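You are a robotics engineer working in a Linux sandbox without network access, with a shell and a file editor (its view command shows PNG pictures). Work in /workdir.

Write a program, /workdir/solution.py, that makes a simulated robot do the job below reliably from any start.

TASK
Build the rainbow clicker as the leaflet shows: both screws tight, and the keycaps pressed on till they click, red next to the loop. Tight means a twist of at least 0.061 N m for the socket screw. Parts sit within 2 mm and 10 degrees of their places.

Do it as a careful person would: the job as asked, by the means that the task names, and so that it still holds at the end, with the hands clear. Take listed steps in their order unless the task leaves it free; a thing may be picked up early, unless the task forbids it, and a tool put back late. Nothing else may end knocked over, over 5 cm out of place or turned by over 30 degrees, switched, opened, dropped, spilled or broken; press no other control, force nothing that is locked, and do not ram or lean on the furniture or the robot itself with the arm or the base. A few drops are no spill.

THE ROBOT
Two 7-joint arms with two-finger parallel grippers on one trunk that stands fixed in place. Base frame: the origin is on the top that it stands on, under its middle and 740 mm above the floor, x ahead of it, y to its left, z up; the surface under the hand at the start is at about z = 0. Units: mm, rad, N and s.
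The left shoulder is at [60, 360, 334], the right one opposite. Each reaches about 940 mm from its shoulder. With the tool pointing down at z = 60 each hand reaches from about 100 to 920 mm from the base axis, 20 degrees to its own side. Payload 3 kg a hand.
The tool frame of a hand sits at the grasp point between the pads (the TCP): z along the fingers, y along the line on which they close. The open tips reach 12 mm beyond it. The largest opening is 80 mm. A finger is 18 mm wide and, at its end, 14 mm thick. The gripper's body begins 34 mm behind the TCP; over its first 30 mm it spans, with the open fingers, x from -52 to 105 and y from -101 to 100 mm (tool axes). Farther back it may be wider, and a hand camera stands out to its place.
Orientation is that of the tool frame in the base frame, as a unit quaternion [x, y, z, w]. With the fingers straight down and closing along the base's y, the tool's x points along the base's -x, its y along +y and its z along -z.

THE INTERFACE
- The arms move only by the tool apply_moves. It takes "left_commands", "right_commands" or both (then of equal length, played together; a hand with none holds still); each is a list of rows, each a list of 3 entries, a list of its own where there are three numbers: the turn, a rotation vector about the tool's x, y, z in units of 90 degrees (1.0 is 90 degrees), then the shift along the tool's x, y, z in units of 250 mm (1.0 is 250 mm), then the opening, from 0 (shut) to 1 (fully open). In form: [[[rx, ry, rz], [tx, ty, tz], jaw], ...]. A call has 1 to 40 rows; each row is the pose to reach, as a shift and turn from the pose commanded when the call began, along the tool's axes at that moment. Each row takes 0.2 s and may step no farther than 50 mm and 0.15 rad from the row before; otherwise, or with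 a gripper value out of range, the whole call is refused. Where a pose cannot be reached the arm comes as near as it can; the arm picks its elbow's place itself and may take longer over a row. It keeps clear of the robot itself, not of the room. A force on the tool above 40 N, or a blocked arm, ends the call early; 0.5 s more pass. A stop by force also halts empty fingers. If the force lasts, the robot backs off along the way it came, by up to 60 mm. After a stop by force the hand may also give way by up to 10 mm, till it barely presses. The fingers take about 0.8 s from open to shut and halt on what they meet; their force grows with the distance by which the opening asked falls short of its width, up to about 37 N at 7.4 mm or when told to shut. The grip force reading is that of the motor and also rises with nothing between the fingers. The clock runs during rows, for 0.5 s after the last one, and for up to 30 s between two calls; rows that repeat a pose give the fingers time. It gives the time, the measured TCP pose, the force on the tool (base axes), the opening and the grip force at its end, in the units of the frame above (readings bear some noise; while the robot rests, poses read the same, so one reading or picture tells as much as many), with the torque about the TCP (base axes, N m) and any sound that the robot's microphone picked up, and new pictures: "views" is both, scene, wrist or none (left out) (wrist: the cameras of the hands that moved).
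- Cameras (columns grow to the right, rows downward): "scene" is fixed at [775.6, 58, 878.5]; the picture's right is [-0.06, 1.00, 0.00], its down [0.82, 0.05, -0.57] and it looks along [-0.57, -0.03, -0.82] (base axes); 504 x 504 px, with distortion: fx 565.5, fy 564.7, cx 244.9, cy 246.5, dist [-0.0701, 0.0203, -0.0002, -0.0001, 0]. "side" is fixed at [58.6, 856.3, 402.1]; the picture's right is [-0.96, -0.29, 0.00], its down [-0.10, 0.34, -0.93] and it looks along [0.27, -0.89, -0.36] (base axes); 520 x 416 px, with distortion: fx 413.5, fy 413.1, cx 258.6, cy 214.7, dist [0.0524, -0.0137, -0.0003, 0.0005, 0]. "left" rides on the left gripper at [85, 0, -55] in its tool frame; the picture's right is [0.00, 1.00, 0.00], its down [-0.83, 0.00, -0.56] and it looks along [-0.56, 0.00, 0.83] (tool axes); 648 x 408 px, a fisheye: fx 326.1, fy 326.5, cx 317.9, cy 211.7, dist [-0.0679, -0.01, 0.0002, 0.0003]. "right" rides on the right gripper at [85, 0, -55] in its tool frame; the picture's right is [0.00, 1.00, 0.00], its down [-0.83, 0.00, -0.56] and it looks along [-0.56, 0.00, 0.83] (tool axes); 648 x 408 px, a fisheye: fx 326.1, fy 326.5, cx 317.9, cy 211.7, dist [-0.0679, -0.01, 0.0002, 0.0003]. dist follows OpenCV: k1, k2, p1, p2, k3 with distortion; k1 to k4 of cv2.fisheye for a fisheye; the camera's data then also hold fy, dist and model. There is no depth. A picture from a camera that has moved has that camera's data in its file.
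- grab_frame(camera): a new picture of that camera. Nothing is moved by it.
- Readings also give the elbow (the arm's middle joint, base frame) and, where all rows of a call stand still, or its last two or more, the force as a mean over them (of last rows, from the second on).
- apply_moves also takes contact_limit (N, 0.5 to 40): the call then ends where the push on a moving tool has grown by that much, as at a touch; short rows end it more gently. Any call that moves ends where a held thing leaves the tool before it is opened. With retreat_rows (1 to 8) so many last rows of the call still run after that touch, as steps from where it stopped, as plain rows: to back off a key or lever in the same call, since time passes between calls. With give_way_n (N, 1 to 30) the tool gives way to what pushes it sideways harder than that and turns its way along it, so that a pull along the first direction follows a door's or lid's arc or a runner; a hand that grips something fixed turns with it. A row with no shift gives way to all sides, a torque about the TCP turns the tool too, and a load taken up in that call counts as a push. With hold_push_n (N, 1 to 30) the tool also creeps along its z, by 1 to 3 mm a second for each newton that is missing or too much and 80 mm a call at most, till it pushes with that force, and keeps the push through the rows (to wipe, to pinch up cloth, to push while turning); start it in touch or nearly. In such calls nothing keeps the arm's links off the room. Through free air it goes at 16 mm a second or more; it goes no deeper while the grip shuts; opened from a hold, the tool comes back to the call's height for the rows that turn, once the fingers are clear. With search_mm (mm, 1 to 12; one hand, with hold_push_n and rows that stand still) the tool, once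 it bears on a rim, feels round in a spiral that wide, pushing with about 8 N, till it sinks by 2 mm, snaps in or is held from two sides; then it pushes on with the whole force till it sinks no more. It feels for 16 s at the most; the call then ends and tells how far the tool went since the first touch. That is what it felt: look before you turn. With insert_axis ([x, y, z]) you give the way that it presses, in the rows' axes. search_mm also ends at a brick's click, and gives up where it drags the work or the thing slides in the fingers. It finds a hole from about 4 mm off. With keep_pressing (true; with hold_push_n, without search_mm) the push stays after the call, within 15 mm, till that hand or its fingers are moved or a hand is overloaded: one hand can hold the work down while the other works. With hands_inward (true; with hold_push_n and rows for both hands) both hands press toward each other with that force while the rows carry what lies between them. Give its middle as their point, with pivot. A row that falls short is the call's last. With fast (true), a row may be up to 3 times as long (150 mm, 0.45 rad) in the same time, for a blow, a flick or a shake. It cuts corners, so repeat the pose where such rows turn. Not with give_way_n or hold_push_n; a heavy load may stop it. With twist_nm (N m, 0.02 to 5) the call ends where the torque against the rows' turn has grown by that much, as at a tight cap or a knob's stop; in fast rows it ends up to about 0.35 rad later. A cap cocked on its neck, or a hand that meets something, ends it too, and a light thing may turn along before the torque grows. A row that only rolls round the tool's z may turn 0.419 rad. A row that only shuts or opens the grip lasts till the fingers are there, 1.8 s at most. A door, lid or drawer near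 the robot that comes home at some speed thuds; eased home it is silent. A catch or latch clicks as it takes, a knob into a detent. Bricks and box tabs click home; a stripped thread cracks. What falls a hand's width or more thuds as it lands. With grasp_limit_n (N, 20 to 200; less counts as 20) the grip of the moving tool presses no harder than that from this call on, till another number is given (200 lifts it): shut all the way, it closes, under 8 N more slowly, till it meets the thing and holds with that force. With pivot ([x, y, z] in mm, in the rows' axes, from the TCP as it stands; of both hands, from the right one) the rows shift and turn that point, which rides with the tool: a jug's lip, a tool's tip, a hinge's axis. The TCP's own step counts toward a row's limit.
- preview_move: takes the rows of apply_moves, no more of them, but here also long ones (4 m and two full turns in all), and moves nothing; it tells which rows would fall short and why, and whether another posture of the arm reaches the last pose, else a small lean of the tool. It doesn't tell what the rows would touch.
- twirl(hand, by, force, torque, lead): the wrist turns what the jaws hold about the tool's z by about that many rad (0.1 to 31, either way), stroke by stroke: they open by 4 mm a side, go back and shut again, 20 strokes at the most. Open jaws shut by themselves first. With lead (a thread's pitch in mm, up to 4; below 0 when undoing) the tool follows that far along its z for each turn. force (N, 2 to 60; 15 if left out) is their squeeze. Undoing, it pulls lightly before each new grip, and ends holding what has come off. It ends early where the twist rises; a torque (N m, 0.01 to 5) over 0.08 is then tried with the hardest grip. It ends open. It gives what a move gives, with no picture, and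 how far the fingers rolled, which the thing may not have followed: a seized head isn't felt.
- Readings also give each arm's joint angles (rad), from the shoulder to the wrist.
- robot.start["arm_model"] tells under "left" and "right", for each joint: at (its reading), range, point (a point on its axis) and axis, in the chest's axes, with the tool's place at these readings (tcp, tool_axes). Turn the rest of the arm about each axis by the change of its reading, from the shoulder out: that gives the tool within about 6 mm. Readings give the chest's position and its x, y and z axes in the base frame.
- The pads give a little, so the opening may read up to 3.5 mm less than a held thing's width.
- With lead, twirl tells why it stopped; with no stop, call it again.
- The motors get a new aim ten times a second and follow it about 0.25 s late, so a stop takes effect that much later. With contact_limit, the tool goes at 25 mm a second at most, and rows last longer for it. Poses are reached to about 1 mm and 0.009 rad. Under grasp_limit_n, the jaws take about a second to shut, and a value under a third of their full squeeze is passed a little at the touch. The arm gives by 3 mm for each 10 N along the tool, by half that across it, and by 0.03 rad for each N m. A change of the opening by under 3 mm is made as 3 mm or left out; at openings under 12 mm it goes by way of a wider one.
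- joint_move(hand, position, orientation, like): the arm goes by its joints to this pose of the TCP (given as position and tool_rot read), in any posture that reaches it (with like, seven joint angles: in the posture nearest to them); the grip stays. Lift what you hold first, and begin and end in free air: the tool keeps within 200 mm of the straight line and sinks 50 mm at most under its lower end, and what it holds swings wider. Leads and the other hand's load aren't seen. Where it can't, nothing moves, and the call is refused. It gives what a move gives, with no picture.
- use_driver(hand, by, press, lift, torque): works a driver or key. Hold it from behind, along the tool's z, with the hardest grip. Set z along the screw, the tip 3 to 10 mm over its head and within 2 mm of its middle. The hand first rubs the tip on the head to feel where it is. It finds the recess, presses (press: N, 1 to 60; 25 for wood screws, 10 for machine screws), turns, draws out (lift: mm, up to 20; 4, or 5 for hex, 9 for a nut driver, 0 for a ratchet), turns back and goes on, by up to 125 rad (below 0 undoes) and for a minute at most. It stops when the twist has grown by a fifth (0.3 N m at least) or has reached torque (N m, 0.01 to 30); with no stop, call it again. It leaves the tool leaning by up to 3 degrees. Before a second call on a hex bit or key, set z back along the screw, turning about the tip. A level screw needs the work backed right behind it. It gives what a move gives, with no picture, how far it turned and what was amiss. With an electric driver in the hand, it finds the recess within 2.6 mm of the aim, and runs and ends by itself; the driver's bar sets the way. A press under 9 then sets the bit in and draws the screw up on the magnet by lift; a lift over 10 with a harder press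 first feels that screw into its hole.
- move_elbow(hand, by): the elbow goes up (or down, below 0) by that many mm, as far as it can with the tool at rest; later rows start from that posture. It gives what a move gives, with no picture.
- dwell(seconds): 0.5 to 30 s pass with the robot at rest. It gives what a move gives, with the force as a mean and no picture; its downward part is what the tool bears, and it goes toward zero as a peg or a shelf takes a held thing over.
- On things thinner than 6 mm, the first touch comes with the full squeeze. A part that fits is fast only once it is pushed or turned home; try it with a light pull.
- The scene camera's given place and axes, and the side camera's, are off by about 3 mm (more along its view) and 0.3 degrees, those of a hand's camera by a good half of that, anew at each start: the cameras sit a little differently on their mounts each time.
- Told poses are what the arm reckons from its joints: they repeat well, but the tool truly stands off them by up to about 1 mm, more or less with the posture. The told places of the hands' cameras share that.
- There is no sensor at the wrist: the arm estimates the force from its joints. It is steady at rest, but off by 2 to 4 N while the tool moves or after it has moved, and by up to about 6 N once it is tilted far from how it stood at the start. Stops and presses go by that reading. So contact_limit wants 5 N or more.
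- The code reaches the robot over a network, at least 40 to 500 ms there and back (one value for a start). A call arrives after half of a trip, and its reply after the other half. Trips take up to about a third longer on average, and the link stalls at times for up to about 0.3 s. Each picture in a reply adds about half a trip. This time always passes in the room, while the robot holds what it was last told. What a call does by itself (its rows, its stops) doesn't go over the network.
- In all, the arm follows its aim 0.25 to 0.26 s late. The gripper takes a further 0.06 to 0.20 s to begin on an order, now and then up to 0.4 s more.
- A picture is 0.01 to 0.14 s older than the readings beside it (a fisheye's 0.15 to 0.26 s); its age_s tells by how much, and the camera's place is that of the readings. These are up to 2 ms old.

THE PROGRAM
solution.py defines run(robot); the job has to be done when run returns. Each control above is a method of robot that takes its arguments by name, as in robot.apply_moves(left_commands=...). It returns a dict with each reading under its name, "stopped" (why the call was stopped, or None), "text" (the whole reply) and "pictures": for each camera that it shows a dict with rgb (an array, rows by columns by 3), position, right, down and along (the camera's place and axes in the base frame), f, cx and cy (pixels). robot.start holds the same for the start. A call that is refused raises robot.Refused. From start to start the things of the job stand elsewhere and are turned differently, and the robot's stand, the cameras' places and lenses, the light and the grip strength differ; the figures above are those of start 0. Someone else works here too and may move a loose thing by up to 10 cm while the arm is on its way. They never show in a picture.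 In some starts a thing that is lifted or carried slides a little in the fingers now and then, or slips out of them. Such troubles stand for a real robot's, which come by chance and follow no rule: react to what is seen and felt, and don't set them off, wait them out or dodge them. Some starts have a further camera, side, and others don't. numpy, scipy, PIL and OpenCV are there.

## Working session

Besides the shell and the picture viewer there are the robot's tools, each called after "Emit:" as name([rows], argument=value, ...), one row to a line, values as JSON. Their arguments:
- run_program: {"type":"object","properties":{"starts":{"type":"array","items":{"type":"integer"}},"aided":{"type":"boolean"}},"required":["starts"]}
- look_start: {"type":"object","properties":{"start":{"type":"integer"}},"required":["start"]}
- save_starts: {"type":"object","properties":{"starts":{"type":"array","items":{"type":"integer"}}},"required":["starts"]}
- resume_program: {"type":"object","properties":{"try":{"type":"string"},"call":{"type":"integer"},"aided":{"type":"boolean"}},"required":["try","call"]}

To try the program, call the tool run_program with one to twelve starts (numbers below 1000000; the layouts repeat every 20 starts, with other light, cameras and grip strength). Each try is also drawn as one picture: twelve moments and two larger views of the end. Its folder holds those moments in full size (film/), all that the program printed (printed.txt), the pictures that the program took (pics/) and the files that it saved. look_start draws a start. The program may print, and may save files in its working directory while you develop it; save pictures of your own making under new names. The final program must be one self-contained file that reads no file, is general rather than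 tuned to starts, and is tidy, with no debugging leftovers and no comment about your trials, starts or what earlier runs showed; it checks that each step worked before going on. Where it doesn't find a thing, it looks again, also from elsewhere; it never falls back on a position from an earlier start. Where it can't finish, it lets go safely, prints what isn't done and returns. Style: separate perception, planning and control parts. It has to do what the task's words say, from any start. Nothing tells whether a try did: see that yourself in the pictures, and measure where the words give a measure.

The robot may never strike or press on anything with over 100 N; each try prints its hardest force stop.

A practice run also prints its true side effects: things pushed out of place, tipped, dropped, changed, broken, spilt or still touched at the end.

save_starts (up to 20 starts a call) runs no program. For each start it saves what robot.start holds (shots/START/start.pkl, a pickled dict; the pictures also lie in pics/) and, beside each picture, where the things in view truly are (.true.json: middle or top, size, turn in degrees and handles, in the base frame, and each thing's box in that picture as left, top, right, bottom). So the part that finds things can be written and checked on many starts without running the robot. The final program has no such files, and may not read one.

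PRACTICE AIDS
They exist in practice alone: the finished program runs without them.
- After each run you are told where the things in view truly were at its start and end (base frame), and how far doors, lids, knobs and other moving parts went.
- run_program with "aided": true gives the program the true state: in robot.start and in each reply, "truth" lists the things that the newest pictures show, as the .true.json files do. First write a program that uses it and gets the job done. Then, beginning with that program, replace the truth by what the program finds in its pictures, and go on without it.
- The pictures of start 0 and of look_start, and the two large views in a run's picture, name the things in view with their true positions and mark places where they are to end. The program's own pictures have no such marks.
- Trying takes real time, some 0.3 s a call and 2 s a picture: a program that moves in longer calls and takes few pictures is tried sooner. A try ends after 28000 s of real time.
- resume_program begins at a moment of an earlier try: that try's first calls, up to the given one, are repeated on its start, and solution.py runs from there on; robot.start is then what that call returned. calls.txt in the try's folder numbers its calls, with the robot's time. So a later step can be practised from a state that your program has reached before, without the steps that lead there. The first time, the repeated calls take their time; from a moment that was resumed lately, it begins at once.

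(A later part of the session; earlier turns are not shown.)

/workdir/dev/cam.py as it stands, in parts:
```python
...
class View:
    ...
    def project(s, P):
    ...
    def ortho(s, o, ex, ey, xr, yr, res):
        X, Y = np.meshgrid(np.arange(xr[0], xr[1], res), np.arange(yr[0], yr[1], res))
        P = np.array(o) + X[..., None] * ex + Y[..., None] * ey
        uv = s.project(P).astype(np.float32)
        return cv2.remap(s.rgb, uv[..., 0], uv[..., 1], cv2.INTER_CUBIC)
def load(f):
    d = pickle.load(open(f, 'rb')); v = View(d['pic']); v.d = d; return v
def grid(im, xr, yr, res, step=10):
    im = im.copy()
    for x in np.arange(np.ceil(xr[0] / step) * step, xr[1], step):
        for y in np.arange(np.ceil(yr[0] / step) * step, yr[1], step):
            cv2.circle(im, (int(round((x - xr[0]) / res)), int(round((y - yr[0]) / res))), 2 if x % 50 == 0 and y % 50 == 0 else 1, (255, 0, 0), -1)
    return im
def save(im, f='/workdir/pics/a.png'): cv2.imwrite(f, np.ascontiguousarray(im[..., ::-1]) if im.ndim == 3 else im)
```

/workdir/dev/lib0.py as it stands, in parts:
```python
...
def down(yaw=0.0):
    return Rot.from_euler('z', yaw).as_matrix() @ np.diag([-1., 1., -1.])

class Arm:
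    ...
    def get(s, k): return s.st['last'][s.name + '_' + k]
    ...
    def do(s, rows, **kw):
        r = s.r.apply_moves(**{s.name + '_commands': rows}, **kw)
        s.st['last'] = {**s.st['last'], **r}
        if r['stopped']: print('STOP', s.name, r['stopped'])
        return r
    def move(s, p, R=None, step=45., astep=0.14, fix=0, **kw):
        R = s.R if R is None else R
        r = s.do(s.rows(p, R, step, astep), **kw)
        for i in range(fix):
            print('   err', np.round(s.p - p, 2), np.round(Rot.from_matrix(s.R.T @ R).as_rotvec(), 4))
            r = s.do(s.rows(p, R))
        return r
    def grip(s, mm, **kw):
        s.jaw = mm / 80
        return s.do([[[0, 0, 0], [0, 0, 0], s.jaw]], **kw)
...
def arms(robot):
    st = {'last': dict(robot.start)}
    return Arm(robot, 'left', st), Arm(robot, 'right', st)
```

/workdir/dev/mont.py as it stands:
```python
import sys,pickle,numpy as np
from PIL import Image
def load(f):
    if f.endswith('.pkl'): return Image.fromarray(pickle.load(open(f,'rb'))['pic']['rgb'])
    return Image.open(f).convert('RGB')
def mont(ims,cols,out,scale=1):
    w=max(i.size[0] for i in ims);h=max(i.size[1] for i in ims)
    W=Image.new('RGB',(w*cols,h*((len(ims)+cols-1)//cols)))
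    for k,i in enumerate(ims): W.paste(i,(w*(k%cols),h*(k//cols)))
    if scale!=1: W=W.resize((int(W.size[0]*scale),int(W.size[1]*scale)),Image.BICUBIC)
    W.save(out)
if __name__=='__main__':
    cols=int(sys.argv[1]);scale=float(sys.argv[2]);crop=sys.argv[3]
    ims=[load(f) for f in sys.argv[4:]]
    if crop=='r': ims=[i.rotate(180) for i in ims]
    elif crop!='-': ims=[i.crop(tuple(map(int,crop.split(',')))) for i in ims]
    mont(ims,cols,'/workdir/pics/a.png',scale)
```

View /workdir/pics/a.png

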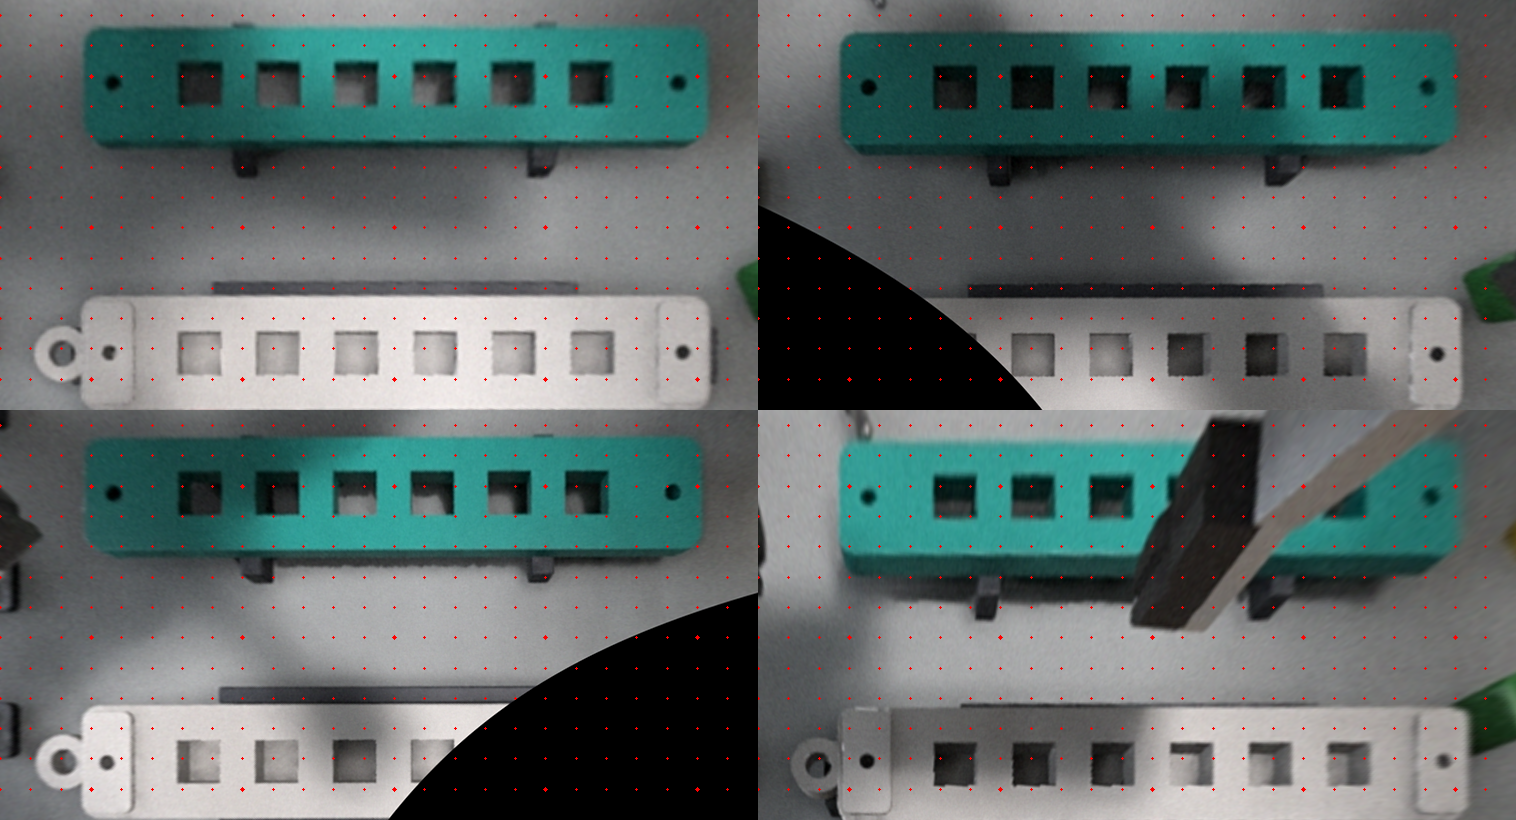

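```bash
cd /workdir; cat >> dev/lib0.py <<'E'

def pose(yaw, tilt=0.):
    return down(np.radians(yaw)) @ Rot.from_euler('y', np.radians(tilt)).as_matrix()

class Kin:
    def __init__(s, m, chest):
        s.at = np.array(m['at']); s.lo, s.hi = np.array(m['range']).T
        s.pt = np.array(m['point']) + chest; s.ax = np.array(m['axis']); s.ax /= np.linalg.norm(s.ax, axis=1)[:, None]
        s.tcp = np.array(m['tcp']) + chest; s.R = np.array(m['tool_axes']).T
    def fk(s, q):
        Rs = Rot.from_rotvec(s.ax * (q - s.at)[:, None]).as_matrix()
        R, t = np.eye(3), np.zeros(3); pts, axs = [], []
        for i in range(7):
            pts.append(R @ s.pt[i] + t); axs.append(R @ s.ax[i])
            t = t + R @ (s.pt[i] - Rs[i] @ s.pt[i]); R = R @ Rs[i]
        return R @ s.tcp + t, R @ s.R, np.array(pts), np.array(axs)
    def ik(s, p, R, q, it=60):
        q = np.array(q, float)
        for _ in range(it):
            pp, RR, pts, axs = s.fk(q)
            e = np.r_[(p - pp) / 300, Rot.from_matrix(R @ RR.T).as_rotvec()]
            if np.abs(e).max() < 1e-3: break
            J = np.vstack([np.cross(axs, pp - pts).T / 300, axs.T])
            e *= min(1, .3 / np.linalg.norm(e))
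            dq = J.T @ np.linalg.solve(J @ J.T + 1e-3 * np.eye(6), e)
            bad = (q + dq < s.lo + .05) | (q + dq > s.hi - .05)
            if bad.any():
                J[:, bad] = 0; dq = J.T @ np.linalg.solve(J @ J.T + 1e-3 * np.eye(6), e)
            q = np.clip(q + dq, s.lo + .05, s.hi - .05)
        return q, np.abs(e).max()

def shot(a, tag, views='wrist'):
    r = a.do([[[0, 0, 0], [0, 0, 0], a.jaw]], views=views)
    pic = r['pictures'][a.name]
    pickle.dump(dict(pic=pic, p=a.p, R=a.R, truth=r.get('truth'), hand=a.name, width=a.get('grip_width'), rd={k: v for k, v in r.items() if k not in ('pictures', 'truth')}), open(tag + '.pkl', 'wb'))
    return r
Arm.shot = shot
_log = open('log.txt', 'w')
def log(*a): print(*a, file=_log, flush=True)
E
cat > dev/t2.py <<'E'
import sys,os; sys.path.insert(0,'/workdir/dev'); os.chdir('/tmp')
from lib0 import *
np.set_printoptions(precision=2,suppress=True)
d=pickle.load(open('/workdir/shots/0/start.pkl','rb'))
K={h:Kin(d['arm_model'][h],np.array(d['chest position'])) for h in('left','right')}
print(K['left'].fk(np.array([1.121, 0.091, -0.305, 2.822, 0.127, 0.23, 2.089]))[0], K['left'].fk(np.array([0.059, 0.351, 0.848, 2.581, -0.698, 0.407, -0.831]))[0])
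print(pose(0,30))
for h,p,R in [('left',[400,40,300],pose(-90,-56)),('left',[400,60,300],pose(-90,-40)),('right',[400,-80,190],pose(0)),('right',[400,-80,190],pose(-90)),('right',[400,-80,190],pose(90))]:
    print(h,p,*K[h].ik(np.array(p),R,d[h+'_joint angles']))
for r in range(160,330,20): print(r,*K['left'].ik(np.array([60+r,360,15]),pose(0),d['left_joint angles'],200))
E
python3 dev/t2.py
```

```text
[319.73 100.71  80.44] [280.71  -9.61  78.89]
[[-0.87  0.   -0.5 ]
 [ 0.    1.    0.  ]
 [ 0.5   0.   -0.87]]
left [400, 40, 300] [ 0.8  -0.32 -0.21  2.65  1.41  0.71 -2.09] 2.186535558242516e-06
left [400, 60, 300] [ 0.69 -0.36 -0.07  2.66  0.98  0.65 -1.71] 3.8263357020772066e-05
right [400, -80, 190] [ 0.31 -0.09  0.38  2.58  0.05  0.64  0.65] 5.2225317636403666e-05
right [400, -80, 190] [-0.51 -0.22  1.23  2.57  0.34  0.67  2.01] 0.00038883318253965624
right [400, -80, 190] [ 0.46 -0.08  0.23  2.58  0.03  0.64 -0.9 ] 8.763998044022022e-06
160 [-2.19 -0.32  2.69  2.98  2.33  0.2  -1.83] 0.0003511351351562707
180 [ 0.42  0.31 -0.11  2.87  2.5   0.06 -2.18] 0.00030838543052141176
200 [-0.74  0.32  0.32  2.9  -2.17  0.12  1.74] 0.00011868707061053704
220 [-0.38  0.33  0.04  2.82 -2.19  0.02  1.85] 2.0708330564172595e-05
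240 [-0.26  0.34 -0.06  2.8  -2.05 -0.02  1.73] 0.0008210471019217872
260 [-0.09  0.35 -0.22  2.77 -1.88 -0.08  1.58] 0.00047213581418551105
280 [ 0.    0.34 -0.29  2.83 -1.42 -0.1   1.15] 0.0006061438686278426
300 [ 0.    0.29 -0.01  2.95 -0.02 -0.11  0.01] 6.0482340423580656e-05
320 [-0.    0.31 -0.    2.9  -0.01 -0.06  0.01] 2.8095668083992775e-05
```

```bash
cd /workdir; cat dev/lib0.py > solution.py; cat >> solution.py <<'E'

def run(robot):
    L, R = arms(robot)
    L.move([420, 200, 330], down())
    r=robot.joint_move(hand='left', position=[400,40,300], orientation=list(Rot.from_matrix(pose(-90,-56)).as_quat()), like=[0.8,-0.32,-0.21,2.65,1.41,0.71,-2.09])
    L.st['last'].update(r); log(r['text'])
    R.move([400,-150,180],pose(0));L.shot('hand1')
    R.move([400,-150,220],pose(0));L.shot('hand2')
    R.move([460,-150,200],pose(0));L.shot('hand3')
    R.move([400,-150,180],pose(-90));L.shot('hand4')
    R.grip(20);R.move([400,-50,250],pose(-90));L.shot('hand5')
    R.move([400,-150,220],pose(0)); R.grip(80)
    R.move([400,-300,260],pose(0))
    L.move([400,100,260],pose(0))
    k=0
    for A,m in ((L,1),(R,-1)):
      for (x,y,z,yaw,tilt) in [(370,30,110,0,0),(350,100,70,0,0),(360,-30,70,0,0),(320,0,80,-45,0),(320,30,70,-90,0),(325,-60,70,-90,0),(280,-10,80,-135,0),(310,0,90,-90,-25),(320,-60,90,-90,20),(350,70,80,45,0),(320,100,80,80,0)]:
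        if m<0: y=60-y; yaw=-yaw
        if k==11: A.move([x,y,200],pose(0))
        A.move([x,y,z],pose(yaw,tilt)); A.shot('cal%02d'%k); k+=1
        log(k, A.p, A.get('joint angles'))
      A.move([350,50,220],pose(0)); A.move([400,300*m,300],pose(0))
E
```

```text
(no output)
```

Emit:
run_program(starts=[0])

```text
start 0: the program ran to its end; ended at 114 s after 66 calls; force stops 0; side effects: none; picture: runs/005_start0/film.png
truly, at the start (base frame, mm): key switch middle [167.0, 190.0, 7.0], turned 40.0 degrees; key switch middle [200.0, 234.0, 17.0], turned 102.0 degrees; key switch middle [284.0, 280.0, 17.0], turned -49.0 degrees; key switch middle [480.0, 0.0, 9.0], turned -30.0 degrees; key switch middle [438.0, 57.0, 17.0], turned -90.0 degrees; key switch middle [205.0, 395.0, 9.0], turned 9.0 degrees; top plate middle [362.0, 36.0, 20.0], turned -85.0 degrees; keycap middle [354.0, -165.0, 14.0], turned -75.0 degrees; keycap middle [164.0, -239.0, 6.0], turned 135.0 degrees; keycap middle [382.0, -122.0, 14.0], turned 134.0 degrees; keycap middle [310.0, -105.0, 14.0], turned 29.0 degrees; keycap middle [358.0, -210.0, 14.0], turned -68.0 degrees; keycap middle [224.0, -198.0, 12.0], turned -34.0 degrees; socket screw middle [378.0, 210.0, 11.0], turned -95.0 degrees; socket screw middle [403.0, 140.0, 11.0], turned -94.0 degrees; hex screwdriver middle [427.0, -194.0, 60.0], turned -85.0 degrees
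truly, at the end (base frame, mm): key switch middle [167.0, 190.0, 7.0], turned 40.0 degrees; key switch middle [200.0, 234.0, 17.0], turned 102.0 degrees; key switch middle [284.0, 280.0, 17.0], turned -49.0 degrees; key switch middle [480.0, 0.0, 9.0], turned -30.0 degrees; key switch middle [438.0, 57.0, 17.0], turned -90.0 degrees; key switch middle [205.0, 395.0, 9.0], turned 9.0 degrees; top plate middle [362.0, 36.0, 20.0], turned -85.0 degrees; keycap middle [354.0, -165.0, 14.0], turned -75.0 degrees; keycap middle [164.0, -239.0, 6.0], turned 135.0 degrees; keycap middle [382.0, -122.0, 14.0], turned 134.0 degrees; keycap middle [310.0, -105.0, 14.0], turned 29.0 degrees; keycap middle [358.0, -210.0, 14.0], turned -68.0 degrees; keycap middle [224.0, -198.0, 12.0], turned -34.0 degrees; socket screw middle [378.0, 210.0, 11.0], turned -95.0 degrees; socket screw middle [403.0, 140.0, 11.0], turned -94.0 degrees; hex screwdriver middle [427.0, -194.0, 60.0], turned -85.0 degrees
```

```bash
cd /workdir; head -9 runs/005_start0/log.txt; cat > dev/t1.py <<'E'
import sys; sys.path.insert(0,'dev')
from cam import *
ims=[]
for f,ax,off in [('hand1',0,0),('hand3',0,0),('hand4',1,0),('hand5',1,0)]:
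    v=load(f'runs/005_start0/{f}.pkl'); rd=v.d['rd']; R=Rot.from_quat(rd['right_tool_rot']).as_matrix()
    ims.append(grid(v.ortho(rd['right_position'],R[:,ax],R[:,2],(-130,130),(-150,30),0.33),(-130,130),(-150,30),0.33))
save(np.vstack([np.hstack(ims[:2]),np.hstack(ims[2:])]))
N=np.array([[0,1,0],[-.8269,0,-.5623],[-.5623,0,.8269]]).T
for k in range(22):
    v=load(f'runs/005_start0/cal{k:02d}.pkl'); R=v.d['R']
    print(k,np.round(R.T@(v.pos-v.d['p']),2),np.round(v.pos-v.d['p']-R@[85,0,-55],2),np.round(Rot.from_matrix(R.T@v.axes@N.T).as_rotvec(),4), np.round((v.axes@N.T).T@(v.pos-v.d['p']),2))
E
python3 dev/t1.py
```

```text
time_s: 6.0
left_position: [399.6, 39.7, 300.1]
left_tool_rot: [0.623, 0.626, -0.33, 0.334]
left_contact_force: [-0.4, 2.3, -1.6]
left_torque: [-0.42, 0.0, 0.09]
left_grip_width: 80.0
left_finger_force: 0.2
left_joint angles: [0.773, -0.318, -0.176, 2.653, 1.422, 0.714, -2.096]
left_elbow: [54.9, 385.0, 660.0]
0 [ 86.23  -0.33 -54.58] [-1.23 -0.33 -0.41] [-0.0012 -0.0019  0.0001] [ 86.13  -0.27 -54.74]
1 [ 86.07  -0.23 -54.72] [-1.07 -0.23 -0.29] [ 0.0003  0.0005 -0.0008] [ 86.1   -0.17 -54.68]
2 [ 86.12  -0.6  -54.66] [-1.12 -0.6  -0.34] [-0.0014 -0.0005 -0.0012] [ 86.09  -0.42 -54.7 ]
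3 [ 86.04  -0.5  -54.71] [-1.09  0.38 -0.29] [-0.0019 -0.0007 -0.0014] [ 86.    -0.27 -54.76]
4 [ 86.27  -0.3  -54.87] [-0.3   1.27 -0.14] [-0.001   0.002   0.0002] [ 86.37  -0.26 -54.69]
5 [ 86.17  -0.62 -54.57] [-0.62  1.17 -0.44] [-0.001   0.0019 -0.0012] [ 86.27  -0.46 -54.4 ]
6 [ 86.5   -0.48 -54.91] [ 0.72  1.4  -0.07] [-0.0005  0.0025 -0.0003] [ 86.63  -0.42 -54.7 ]
7 [ 86.05  -0.42 -54.63] [-0.42  0.8  -0.78] [-0.0019  0.0017 -0.0011] [ 86.14  -0.22 -54.49]
8 [ 86.14  -0.3  -55.01] [-0.31  1.07  0.4 ] [ 0.0001  0.0032 -0.001 ] [ 86.32  -0.22 -54.73]
9 [ 86.44  -0.13 -54.74] [-0.93 -1.11 -0.26] [ 0.0009 -0.001  -0.0001] [ 86.38  -0.16 -54.83]
10 [ 86.24  -0.53 -54.42] [ 0.3  -1.31 -0.58] [ 0.0004 -0.0015 -0.0015] [ 86.15  -0.42 -54.55]
11 [ 84.19   1.88 -55.77] [0.81 1.88 0.77] [-0.0002  0.0003 -0.0001] [ 84.2    1.9  -55.73]
12 [ 84.28   1.98 -55.87] [0.71 1.98 0.87] [-0.0004  0.0003  0.0002] [ 84.3    1.99 -55.83]
13 [ 83.94   1.92 -55.79] [1.07 1.92 0.79] [ 0.0001 -0.0023 -0.0009] [ 83.81   1.99 -55.98]
14 [ 84.07   1.5  -55.85] [-0.39  1.72  0.85] [-0.0015 -0.0015 -0.0017] [ 83.98   1.72 -55.98]
15 [ 84.1    1.76 -55.71] [-1.76  0.9   0.7 ] [-0.001  -0.0017 -0.0014] [ 84.     1.93 -55.85]
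16 [ 84.18   1.6  -55.78] [-1.6   0.82  0.78] [ 0.0003 -0.0023 -0.0009] [ 84.05   1.65 -55.97]
17 [ 84.05   2.01 -55.74] [-2.09 -0.75  0.75] [ 0.0011 -0.0014 -0.0003] [ 83.97   1.97 -55.86]
18 [ 84.08   2.19 -56.13] [-2.18  0.36  1.42] [ 0.0005 -0.0006  0.0005] [ 84.04   2.11 -56.18]
19 [ 83.77   1.49 -56.09] [-1.49  1.53  0.6 ] [ 0.0003 -0.0004 -0.0012] [ 83.74   1.58 -56.12]
20 [ 84.22   1.94 -55.86] [1.92 0.82 0.86] [-0.0005  0.0006 -0.0007] [ 84.25   2.03 -55.8 ]
21 [ 83.88   1.48 -55.89] [ 1.65 -0.85  0.89] [-0.0015  0.0006 -0.    ] [ 83.91   1.56 -55.83]
```

View /workdir/pics/a.png

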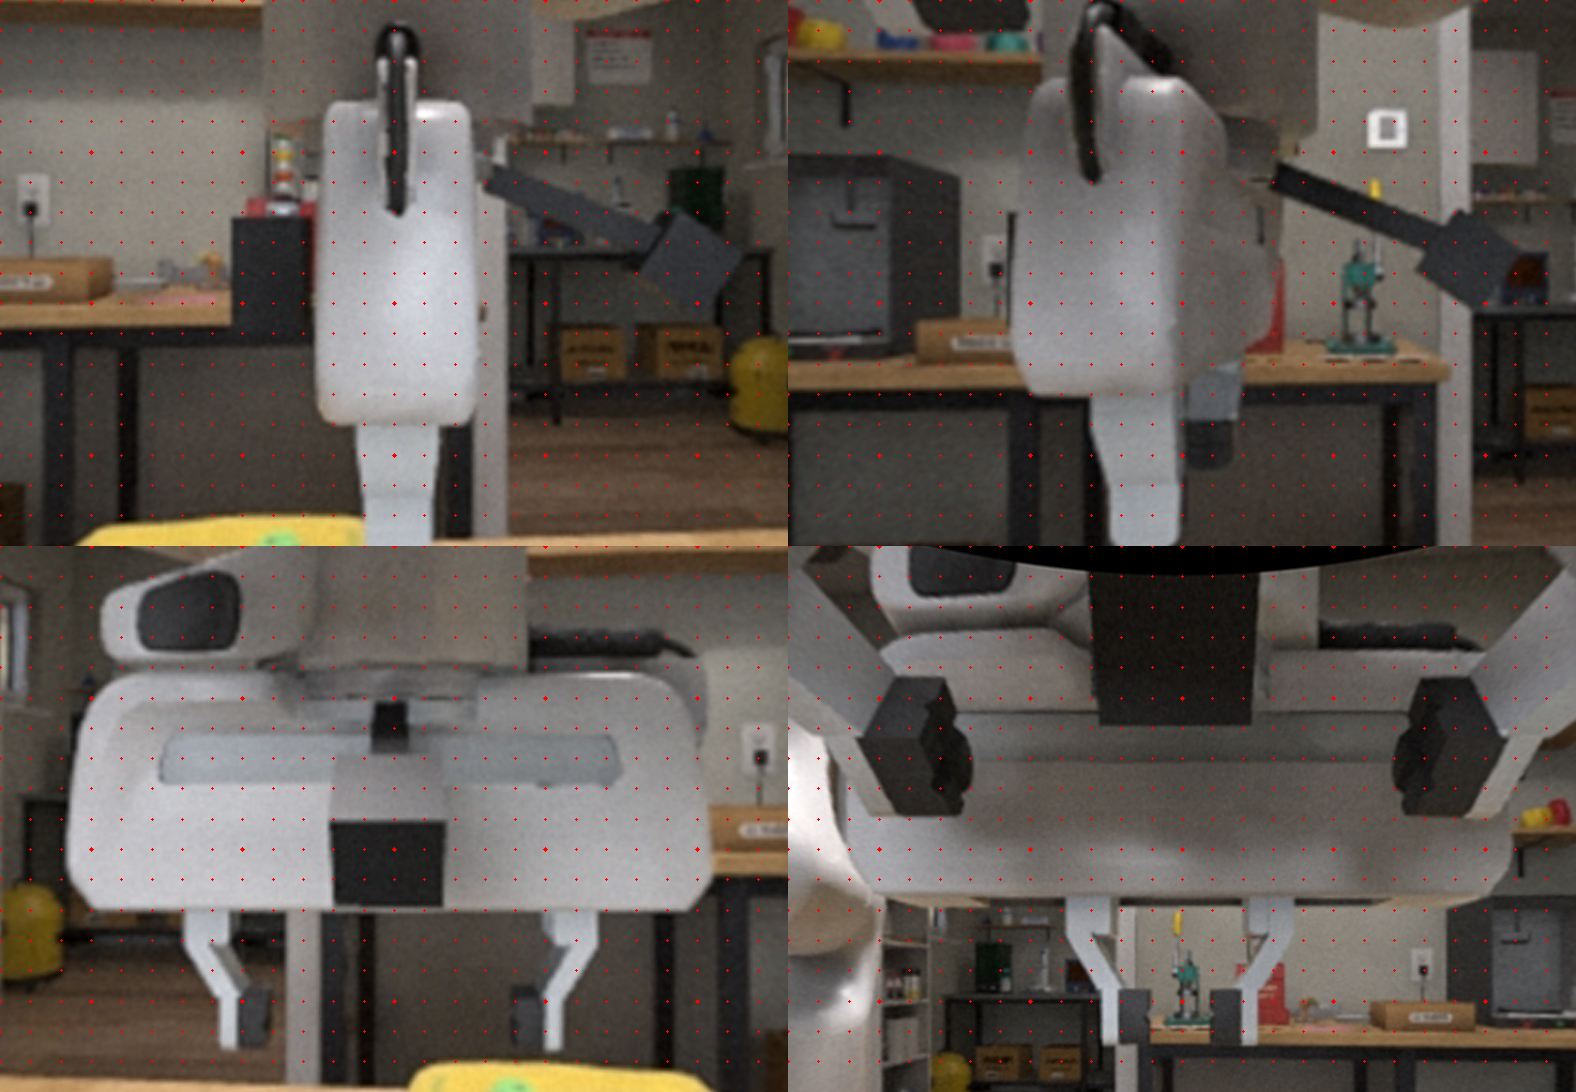

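```bash
cd /workdir; cat > dev/ba.py <<'E'
import sys; sys.path.insert(0,'dev')
from cam import *
from scipy.optimize import least_squares
import copy
np.set_printoptions(precision=2,suppress=True,linewidth=160)
def rect(cx,hx,hy,z,n,m,inset):
    P=[];T=[]
    for s in(-1,1):
        for t in np.linspace(-1,1,n): P.append([cx+t*(hx-inset),s*hy,z]);T.append([1,0,0])
        for t in np.linspace(-1,1,m): P.append([cx+s*hx,t*(hy-inset),z]);T.append([0,1,0])
    return np.array(P,float),np.array(T,float)
def circ(cx,r,z,n=12):
    a=np.arange(n)*2*np.pi/n
    return np.c_[cx+r*np.cos(a),r*np.sin(a),z+0*a],np.c_[-np.sin(a),np.cos(a),0*a]
def model(g):
    x,y,z,yaw,L,W,h,pitch,sx,sr,sz=g
    parts=[rect(0,L/2,W/2,0,40,7,7)]+[rect((i-2.5)*pitch,h/2,h/2,0,4,4,2) for i in range(6)]+[circ(s*sx,sr,sz) for s in(-1,1)]
    R=Rot.from_euler('z',yaw,degrees=True).as_matrix()
    return np.vstack([p for p,t in parts])@R.T+[x,y,z],np.vstack([t for p,t in parts])@R.T
def measure(v,P,T,rad):
    uv=v.project(P);t=v.project(P+.1*T)-uv;t/=np.linalg.norm(t,axis=1)[:,None];n=t[:,::-1]*[1,-1]
    s=np.arange(-rad-1,rad+1.01,.25)
    q=(uv[:,None]+n[:,None]*s[None,:,None]).astype(np.float32)
    pr=cv2.remap(v.sm,q[...,0],q[...,1],cv2.INTER_CUBIC)
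    g=np.linalg.norm(pr[:,6:]-pr[:,:-6],axis=2);s=s[3:-3]
    i=np.argmax(g[:,1:-1]*np.exp(-.5*(s[1:-1]/rad)**2)*((g[:,1:-1]>=g[:,2:])&(g[:,1:-1]>=g[:,:-2])),1)+1;k=np.arange(len(P))
    a,b,c=g[k,i-1],g[k,i],g[k,i+1];off=s[i]+.25*np.clip(.5*(a-c)/(a-2*b+c-1e-9),-1,1)
    ok=(b>8)&(np.linalg.norm(uv-v.c,axis=1)<295)&(uv[:,1]>6)&(uv[:,1]<395)&~((uv[:,1]>285)&(abs(uv[:,0]-v.c[0])>100))
    return uv+n*off[:,None],n,ok
def adj(v,m,d):
    w=copy.copy(v);w.axes=v.axes@Rot.from_rotvec(m[3:]/100).as_matrix();w.pos=v.pos+v.d['R']@m[:3]+d;return w
if __name__=='__main__':
  V=[load(f'runs/005_start0/cal{k:02d}.pkl') for k in range(22)]
  for v in V: v.sm=cv2.GaussianBlur(v.rgb.astype(np.float32),(0,0),.7)
  x=np.r_[362,36,23,-85,208,38,14.4,26,94,2.7,0, 272.3,28.2,24,-85,208,38,14.4,26,94,2.5,1.2,np.zeros(12),np.zeros(66)]
  def pts(x):
    a,b=model(x[:11]),model(x[11:22]);return np.vstack([a[0],b[0]]),np.vstack([a[1],b[1]])
  def vs(x): return [adj(v,x[22+6*(k//11):28+6*(k//11)],x[34+3*k:37+3*k]) for k,v in enumerate(V)]
  x0=x.copy()
  for rad,wd,wg in [(7,3,30),(5,3,30),(4,3,30),(3,3,10),(2,3,1),(2,3,.1),(1.5,2,.1),(1.5,300,.1)]:
    P,T=pts(x);M=[measure(v,P,T,rad) for v in vs(x)]
    def res(x):
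        P,_=pts(x)
        return np.concatenate([((v.project(P[ok])-uv[ok])*n[ok]).sum(1) for v,(uv,n,ok) in zip(vs(x),M)])
    for it in range(2):
        r=res(x);J=np.array([(res(x+1e-3*e)-r)/1e-3 for e in np.eye(len(x))]).T
        w=1/(1+(r/(rad/4))**2);pw=np.r_[[.01]*4,[wg]*7,[.01]*4,[wg]*7,[.3]*12,[wd]*66]**2
        x=x-np.linalg.solve(J.T@(J*w[:,None])+np.diag(pw),J.T@(w*r)+pw*(x-x0))
    print(rad,len(r),np.median(abs(res(x))))
    if rad<2: print(x[:11],x[11:22],x[22:28],x[28:34],sep='\n')
    if rad<2 and wd<10: print(x[34:].reshape(-1,3).T)
E
time python3 dev/ba.py; python3 -c "
import sys; sys.path.insert(0,'dev')
from cam import *
ims=[]
for f in('hand1','hand2'):
  v=load(f'runs/005_start0/{f}.pkl'); rd=v.d['rd']; R=Rot.from_quat(rd['right_tool_rot']).as_matrix()
  ims.append(grid((255*(v.ortho(rd['right_position'],R[:,0],R[:,2],(-80,30),(-100,30),0.33)/255)**.5).astype(np.uint8),(-80,30),(-100,30),0.33))
save(np.hstack(ims))"
```

```text
7 6596 0.36180417159617234
5 6895 0.26004927633149316
4 6929 0.23840283433474097
3 7007 0.21483678025254177
2 6981 0.2038084857610573
2 6983 0.20269444812564355
1.5 6964 0.19873414851932447
[361.35  35.87  22.42 -85.16 207.55  37.78  14.61  26.05  94.08   2.54   0.15]
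[271.68  28.16  23.52 -85.09 207.92  37.98  14.29  26.04  94.06   2.32   1.52]
[-0.71  0.5  -1.14 -0.1  -0.03  0.22]
[ 2.07 -1.72  1.36  0.1  -0.02 -0.33]
[[-0.17  0.08 -0.16 -0.03  0.2   0.14 -0.04  0.19  0.1   0.33 -0.09 -0.07  0.09 -0.22 -0.01  0.06  0.08  0.18  0.24 -0.29 -0.03 -0.59]
 [-0.39 -0.12  0.48 -0.2  -0.19 -0.24 -0.33 -0.12 -0.26 -0.5  -0.78  0.19  0.01  0.3   0.3   0.05  0.23  0.1   0.42  0.34  0.03  0.7 ]
 [ 0.13 -0.06 -0.07 -0.01 -0.09 -0.08 -0.28  0.04  0.03  0.01  0.38  0.21 -0.22  0.12 -0.01 -0.23 -0.17  0.16 -0.3   0.05  0.23  0.17]]
1.5 6965 0.34271082500184474
[361.37  35.92  22.48 -85.12 207.5   37.77  14.62  26.04  94.03   2.53   0.16]
[271.69  28.19  23.7  -85.05 207.93  38.03  14.28  26.06  94.14   2.31   1.42]
[-0.79  0.74 -1.3  -0.03 -0.13  0.12]
[ 2.   -1.98  1.3   0.12  0.14 -0.32]
real	0m3.647s
user	0m5.298s
sys	0m0.160s
```

View /workdir/pics/a.png

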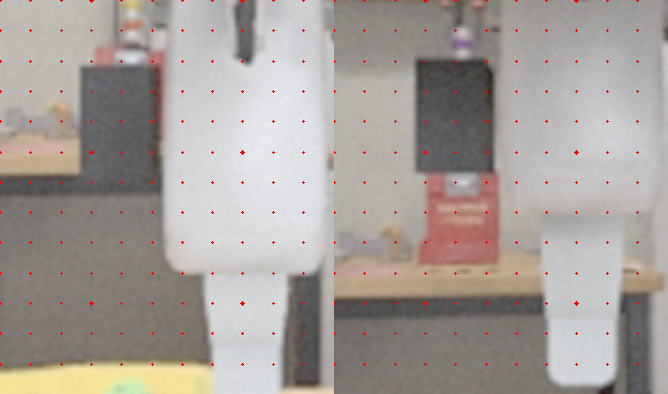

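```bash
cd /workdir; cat >> dev/lib0.py <<'E'
def brief(a, r=None):
    r = r or a.st['last']; n = a.name
    extra = {k: v for k, v in r.items() if not (k.startswith(('left_', 'right_', 'chest')) or k in ('text', 'pictures', 'truth', 'arm_model', 'time_s') or 'joints allow' in k) and v is not None}
    return f"{r[n+'_position']} F{r[n+'_contact_force']} w{r[n+'_grip_width']} g{r[n+'_finger_force']} {extra or ''}"
def fine(a, p, R, tol=.3, n=5):
    p = np.array(p, float); a.move(p, R)
    for i in range(n):
        e = p - a.p; rv = Rot.from_matrix(a.R.T @ R).as_rotvec()
        if np.abs(e).max() <= tol and np.abs(rv).max() < .009: break
        g = 1 if i == 0 and np.abs(e).max() > 1 else .6
        a.move(a.p + g * e, a.R @ Rot.from_rotvec(rv * .5).as_matrix())
    log('  fine', i, np.round(a.p - p, 2))
def near(r, name, p):
    ts = [t for t in r.get('truth') or [] if t['name'] == name]
    if not ts: return None
    t = min(ts, key=lambda t: np.linalg.norm(np.array(t['centre']) - p)); return t['centre'], t['yaw'], t['tilt']
def B(u, v=0, z=0):
    a = np.radians(-85.1); return np.array([271.7 + u * np.cos(a) - v * np.sin(a), 28.2 + u * np.sin(a) + v * np.cos(a), 23.5 + z])
E
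cat dev/lib0.py > solution.py; cat >> solution.py <<'E'

def run(robot):
    L, R = arms(robot)
    L.move([420, 200, 330], down())
    L.grip(0)
    L.move([420, 100, 26], down())
    for i in range(9): r=L.do([[[0,0,0],[0,0,1/250],0]]*2); log(brief(L,r))
    L.move([420, 100, 32], down())
    r=L.move([420, 100, 12], down(), step=2, contact_limit=6); log(brief(L,r))
    r=L.do([[[0,0,0],[0,0,-10/250],0]]); log(brief(L,r))
    L.move([438,57,60],down()); L.grip(30); L.shot('s0')
    for z in (35,33,31,29,27,25,23):
        fine(L,[437.6,57,z],down())
        r=L.grip(0,grasp_limit_n=20); log(z,brief(L,r))
        L.grip(26)
    fine(L,[437.6,57,24],down())
    r=L.grip(0,grasp_limit_n=200); log(brief(L,r))
    L.move([438,57,70],down()); r=L.shot('s1'); log(brief(L,r),near(r,'key switch',L.p))
    Rb=pose(-85.1)
    L.move(B(-65,0,45),Rb); r=L.shot('s2'); log(brief(L,r),near(r,'key switch',L.p))
    fine(L,B(-65,0,20),Rb); r=L.shot('s3'); log(brief(L,r),near(r,'key switch',L.p))
    for i in range(14):
        r=L.do([[[0,0,0],[0,0,1/250],0]]*2); log(brief(L,r))
        if r['left_contact_force'][2]>25: break
    r=L.shot('s4'); log(brief(L,r),near(r,'key switch',L.p))
    L.grip(26); L.move(B(-65,0,40),Rb); r=L.shot('s5'); log(brief(L,r),near(r,'key switch',L.p))
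E
```

```text
(no output)
```

Emit:
run_program(starts=[0], aided=true)

```text
start 0: the program ran to its end; ended at 107 s after 87 calls; force stops 0; side effects: none; picture: runs/006_start0/film.png
truly, at the start (base frame, mm): key switch middle [167.0, 190.0, 7.0], turned 40.0 degrees; key switch middle [200.0, 234.0, 17.0], turned 102.0 degrees; key switch middle [284.0, 280.0, 17.0], turned -49.0 degrees; key switch middle [480.0, 0.0, 9.0], turned -30.0 degrees; key switch middle [438.0, 57.0, 17.0], turned -90.0 degrees; key switch middle [205.0, 395.0, 9.0], turned 9.0 degrees; top plate middle [362.0, 36.0, 20.0], turned -85.0 degrees; keycap middle [354.0, -165.0, 14.0], turned -75.0 degrees; keycap middle [164.0, -239.0, 6.0], turned 135.0 degrees; keycap middle [382.0, -122.0, 14.0], turned 134.0 degrees; keycap middle [310.0, -105.0, 14.0], turned 29.0 degrees; keycap middle [358.0, -210.0, 14.0], turned -68.0 degrees; keycap middle [224.0, -198.0, 12.0], turned -34.0 degrees; socket screw middle [378.0, 210.0, 11.0], turned -95.0 degrees; socket screw middle [403.0, 140.0, 11.0], turned -94.0 degrees; hex screwdriver middle [427.0, -194.0, 60.0], turned -85.0 degrees
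truly, at the end (base frame, mm): key switch middle [167.0, 190.0, 7.0], turned 40.0 degrees; key switch middle [200.0, 234.0, 17.0], turned 102.0 degrees; key switch middle [284.0, 280.0, 17.0], turned -49.0 degrees; key switch middle [480.0, 0.0, 9.0], turned -30.0 degrees; key switch middle [267.0, 92.0, 28.0], turned -175.0 degrees; key switch middle [205.0, 395.0, 9.0], turned 9.0 degrees; top plate middle [362.0, 36.0, 20.0], turned -85.0 degrees; keycap middle [354.0, -166.0, 14.0], turned -75.0 degrees; keycap middle [164.0, -239.0, 6.0], turned 135.0 degrees; keycap middle [382.0, -122.0, 14.0], turned 134.0 degrees; keycap middle [310.0, -105.0, 14.0], turned 29.0 degrees; keycap middle [358.0, -210.0, 14.0], turned -68.0 degrees; keycap middle [224.0, -198.0, 11.0], turned -34.0 degrees; socket screw middle [378.0, 210.0, 11.0], turned -95.0 degrees; socket screw middle [403.0, 140.0, 11.0], turned -94.0 degrees; clicker case middle [272.0, 35.0, 16.0], turned -85.0 degrees
STOP left stopped in row 9 (left hand): the force on the tool changed by as much as was asked; the commanded pose now lies on the row's line, as far along as the tool got
```

```bash
cd /workdir; cat runs/006_start0/log.txt; python3 dev/mont.py 3 2.5 218,238,418,408 runs/006_start0/s?.pkl
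```

```text
[421.1, 99.7, 25.8] F[-0.1, -0.5, 0.2] w0.0 g28.4 
[421.2, 99.6, 24.6] F[-1.0, -0.4, -0.6] w0.0 g28.8 
[421.5, 99.6, 23.8] F[-2.0, -0.8, -0.3] w0.0 g28.8 
[421.4, 99.6, 22.7] F[-0.8, -0.3, -0.7] w0.0 g28.4 
[421.2, 99.8, 21.6] F[-0.5, -0.1, -1.0] w0.0 g28.8 
[421.2, 99.6, 20.6] F[-1.5, -0.4, -0.1] w0.0 g28.8 
[421.3, 99.6, 19.6] F[-0.6, -1.3, 0.7] w0.0 g28.3 
[421.5, 99.5, 19.2] F[0.5, -0.9, 2.0] w0.0 g29.1 
[421.4, 99.5, 19.2] F[2.6, -0.5, 2.8] w0.0 g28.9 
[420.2, 99.8, 19.2] F[-1.4, 0.1, 0.3] w0.0 g29.0 {'stopped': "stopped in row 9 (left hand): the force on the tool changed by as much as was asked; the commanded pose now lies on the row's line, as far along as the tool got", 'stopped in row 9 (left hand)': "the force on the tool changed by as much as was asked; the commanded pose now lies on the row's line, as far along as the tool got"}
[419.4, 100.1, 28.9] F[-1.9, -0.7, -1.1] w0.0 g28.4 
  fine 4 [ 0.  -0.3 -0.3]
35 [437.6, 57.2, 35.3] F[-0.4, -1.2, -0.2] w3.0 g19.1 
  fine 3 [ 0.3 -0.3 -0.3]
33 [437.5, 56.7, 32.4] F[-0.5, -0.6, 1.1] w6.0 g19.4 
  fine 2 [0.  0.1 0.2]
31 [437.6, 57.2, 31.1] F[-0.8, 0.3, -0.6] w6.0 g18.8 
  fine 0 [-0.2  0.2  0. ]
29 [437.8, 56.6, 28.8] F[-0.9, -1.3, -1.9] w13.0 g17.6 
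  fine 0 [-0.1  0.1 -0.1]
27 [437.4, 57.0, 27.1] F[0.4, -0.9, 1.2] w13.0 g17.3 
  fine 4 [ 0.2  0.3 -0.2]
25 [437.9, 57.4, 24.6] F[-0.4, -0.6, -0.5] w14.8 g16.8 
  fine 4 [ 0.2  0.1 -0.1]
23 [437.8, 56.9, 22.7] F[0.1, 1.4, -0.4] w14.8 g17.4 
  fine 0 [0.2 0.  0.1]
[437.9, 56.9, 24.1] F[-1.7, 0.4, -1.7] w14.5 g37.4 
[437.7, 57.1, 70.5] F[-2.1, -0.6, -3.0] w14.5 g36.9  ([439.0, 57.0, 64.0], -90.0, 0)
[266.2, 93.5, 67.5] F[0.8, -0.3, 0.7] w14.5 g37.3  ([267.0, 93.0, 60.0], -175.0, 1)
  fine 3 [-0.15 -0.06 -0.3 ]
[266.0, 92.8, 43.1] F[-0.2, -0.1, 0.4] w14.5 g37.0  ([267.0, 92.0, 36.0], -175.0, 0)
[266.0, 92.8, 43.1] F[-0.2, -0.1, 0.5] w14.5 g37.1 
[266.0, 92.9, 41.7] F[0.0, 0.2, 0.6] w14.5 g37.2 
[266.2, 93.1, 40.8] F[0.7, 0.0, -0.1] w14.5 g36.5 
[265.8, 93.1, 39.7] F[0.0, -0.2, -0.3] w14.5 g36.8 
[266.0, 93.3, 38.9] F[0.1, 0.5, 2.2] w14.5 g36.6 
[265.8, 93.4, 38.0] F[-1.3, -0.3, -0.2] w14.5 g36.8 
[265.9, 93.2, 37.0] F[-1.0, 0.2, -0.4] w14.5 g36.6 
[265.9, 93.2, 35.9] F[0.5, -0.8, 0.2] w14.5 g36.8 
[266.0, 93.5, 35.4] F[1.1, -1.6, 1.7] w14.5 g36.6 
[266.0, 93.4, 35.4] F[1.0, -1.3, 4.3] w14.5 g37.3 
[266.1, 93.4, 35.4] F[0.8, -0.9, 8.3] w14.5 g37.0 
[266.1, 93.4, 35.4] F[0.5, -0.1, 13.1] w14.5 g36.8 
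[266.1, 93.3, 35.4] F[-0.1, 0.6, 18.1] w14.5 g37.1 
[266.1, 93.3, 35.4] F[-0.1, 0.5, 21.8] w14.5 g37.2 
[266.1, 93.3, 35.4] F[-0.1, 0.6, 22.1] w14.5 g37.1  ([267.0, 92.0, 28.0], -175.0, 0)
[266.3, 92.2, 58.2] F[0.3, -0.7, -1.1] w26.5 g0.0  ([267.0, 92.0, 28.0], -175.0, 0)
```

View /workdir/pics/a.png

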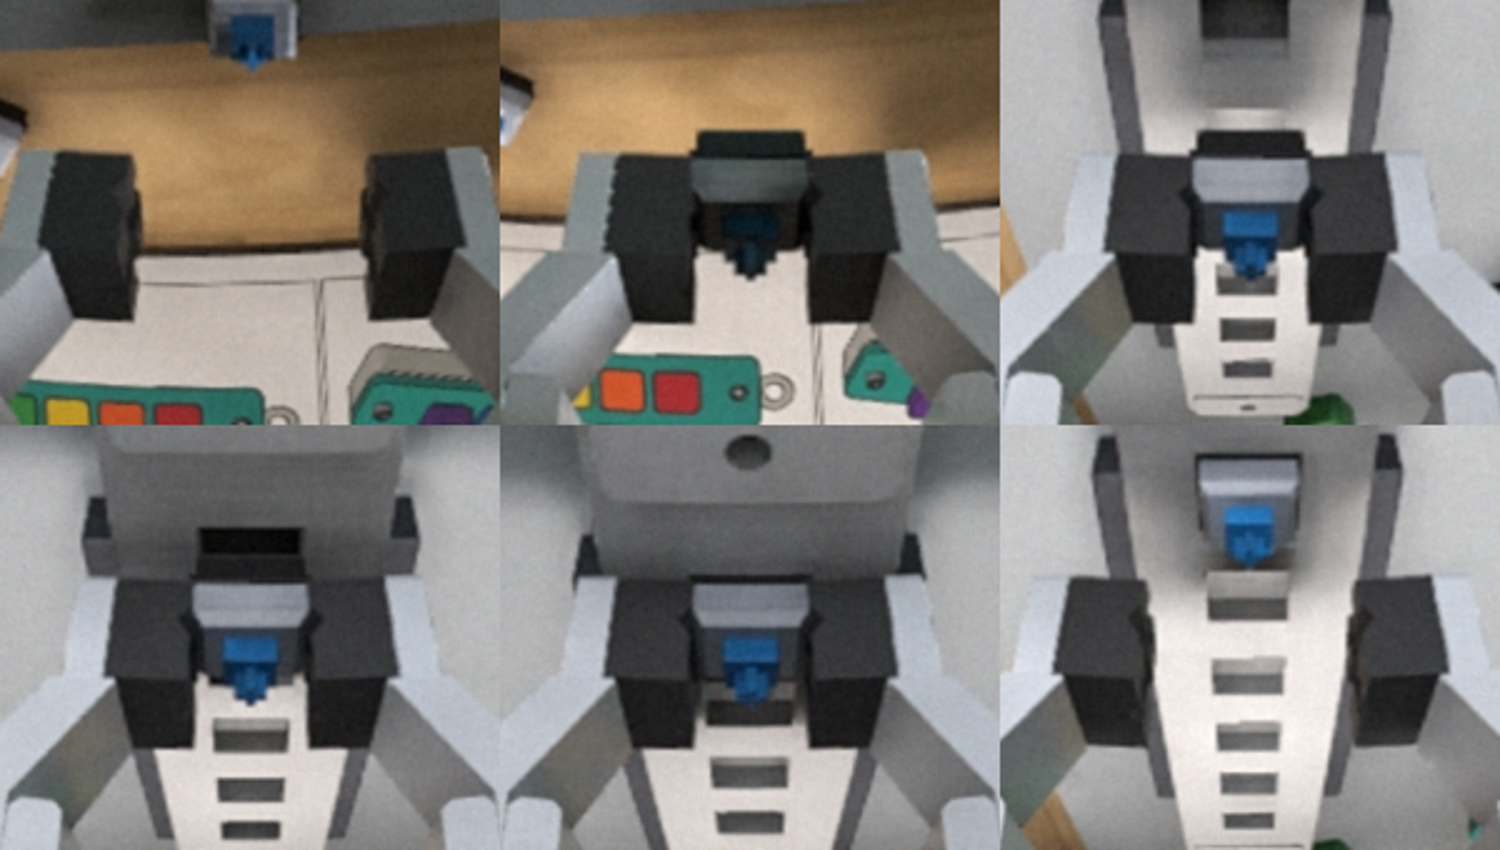

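```bash
cd /workdir; cat dev/lib0.py > solution.py; cat >> solution.py <<'E'

def push(A, n, step=1., lim=30):
    for i in range(n):
        r=A.do([[[0,0,0],[0,0,step/250],A.jaw]]*2); log('   ',brief(A,r))
        if abs(r[A.name+'_contact_force'][2])>lim: break
def run(robot):
    L, R = arms(robot); L.jaw=26/80
    Rb=pose(-85.1)
    log('pull before press')
    L.move(B(-65,0,14.5),Rb); L.grip(0); push(L,3,-1,8); r=L.shot('p0'); log(near(r,'key switch',L.p))
    log('press in grip'); push(L,11,1,28)
    r=L.shot('p1'); log(near(r,'key switch',L.p))
    log('pull');L.grip(22); L.move(B(-65,0,14.5),Rb); L.grip(0); push(L,3,-1,6); r=L.shot('p2'); log(near(r,'key switch',L.p),near(r,'clicker case',L.p))
    L.grip(22); L.move(B(-65,0,40),Rb); L.grip(0); L.move(B(-65,0,27),Rb); push(L,12,1,28)
    L.move(B(-65,0,60),Rb); L.grip(56)
    log('plate')
    L.move([361.4,35.9,70],Rb); fine(L,[361.4,35.9,29.3],Rb); r=L.grip(0); log(brief(L,r))
    L.move([361.4,35.9,70],Rb); r=L.shot('p3'); log(near(r,'top plate',L.p))
    L.move(B(0,0,45),Rb); fine(L,B(0,0,24),Rb); r=L.shot('p4'); log(near(r,'top plate',L.p)); push(L,8,2,25)
    L.grip(56); L.move(B(0,0,60),Rb);r=L.shot('p5'); log(near(r,'top plate',L.p))
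    for t in r['truth']: log(t)
E
```

```text
(no output)
```

Emit:
resume_program(try="006_start0", call=87, aided=true)

```text
start 0: the program ran to its end; ended at 187 s after 69 calls; force stops 1, the hardest at 65 N; side effects: none; picture: runs/007_start0/film.png
truly, at the start (base frame, mm): key switch middle [167.0, 190.0, 7.0], turned 40.0 degrees; key switch middle [200.0, 234.0, 17.0], turned 102.0 degrees; key switch middle [284.0, 280.0, 17.0], turned -49.0 degrees; key switch middle [480.0, 0.0, 9.0], turned -30.0 degrees; key switch middle [438.0, 57.0, 17.0], turned -90.0 degrees; key switch middle [205.0, 395.0, 9.0], turned 9.0 degrees; top plate middle [362.0, 36.0, 20.0], turned -85.0 degrees; keycap middle [354.0, -165.0, 14.0], turned -75.0 degrees; keycap middle [164.0, -239.0, 6.0], turned 135.0 degrees; keycap middle [382.0, -122.0, 14.0], turned 134.0 degrees; keycap middle [310.0, -105.0, 14.0], turned 29.0 degrees; keycap middle [358.0, -210.0, 14.0], turned -68.0 degrees; keycap middle [224.0, -198.0, 12.0], turned -34.0 degrees; socket screw middle [378.0, 210.0, 11.0], turned -95.0 degrees; socket screw middle [403.0, 140.0, 11.0], turned -94.0 degrees; hex screwdriver middle [427.0, -194.0, 60.0], turned -85.0 degrees
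truly, at the end (base frame, mm): key switch middle [167.0, 190.0, 7.0], turned 40.0 degrees; key switch middle [200.0, 233.0, 17.0], turned 102.0 degrees; key switch middle [284.0, 280.0, 17.0], turned -49.0 degrees; key switch middle [480.0, 0.0, 9.0], turned -30.0 degrees; key switch middle [267.0, 92.0, 28.0], turned -175.0 degrees; key switch middle [205.0, 395.0, 9.0], turned 9.0 degrees; top plate middle [273.0, 28.0, 28.0], turned -85.0 degrees; keycap middle [354.0, -166.0, 14.0], turned -75.0 degrees; keycap middle [164.0, -239.0, 6.0], turned 135.0 degrees; keycap middle [382.0, -122.0, 14.0], turned 134.0 degrees; keycap middle [310.0, -105.0, 14.0], turned 29.0 degrees; keycap middle [358.0, -211.0, 14.0], turned -68.0 degrees; keycap middle [224.0, -199.0, 11.0], turned -34.0 degrees; socket screw middle [378.0, 210.0, 11.0], turned -95.0 degrees; socket screw middle [403.0, 139.0, 11.0], turned -94.0 degrees; clicker case middle [272.0, 35.0, 16.0], turned -85.0 degrees
STOP left stopped in row 1 (left hand): the force on the tool passed its limit at 65 N (the readings are from after the stop); the commanded pose is now the measured one
```

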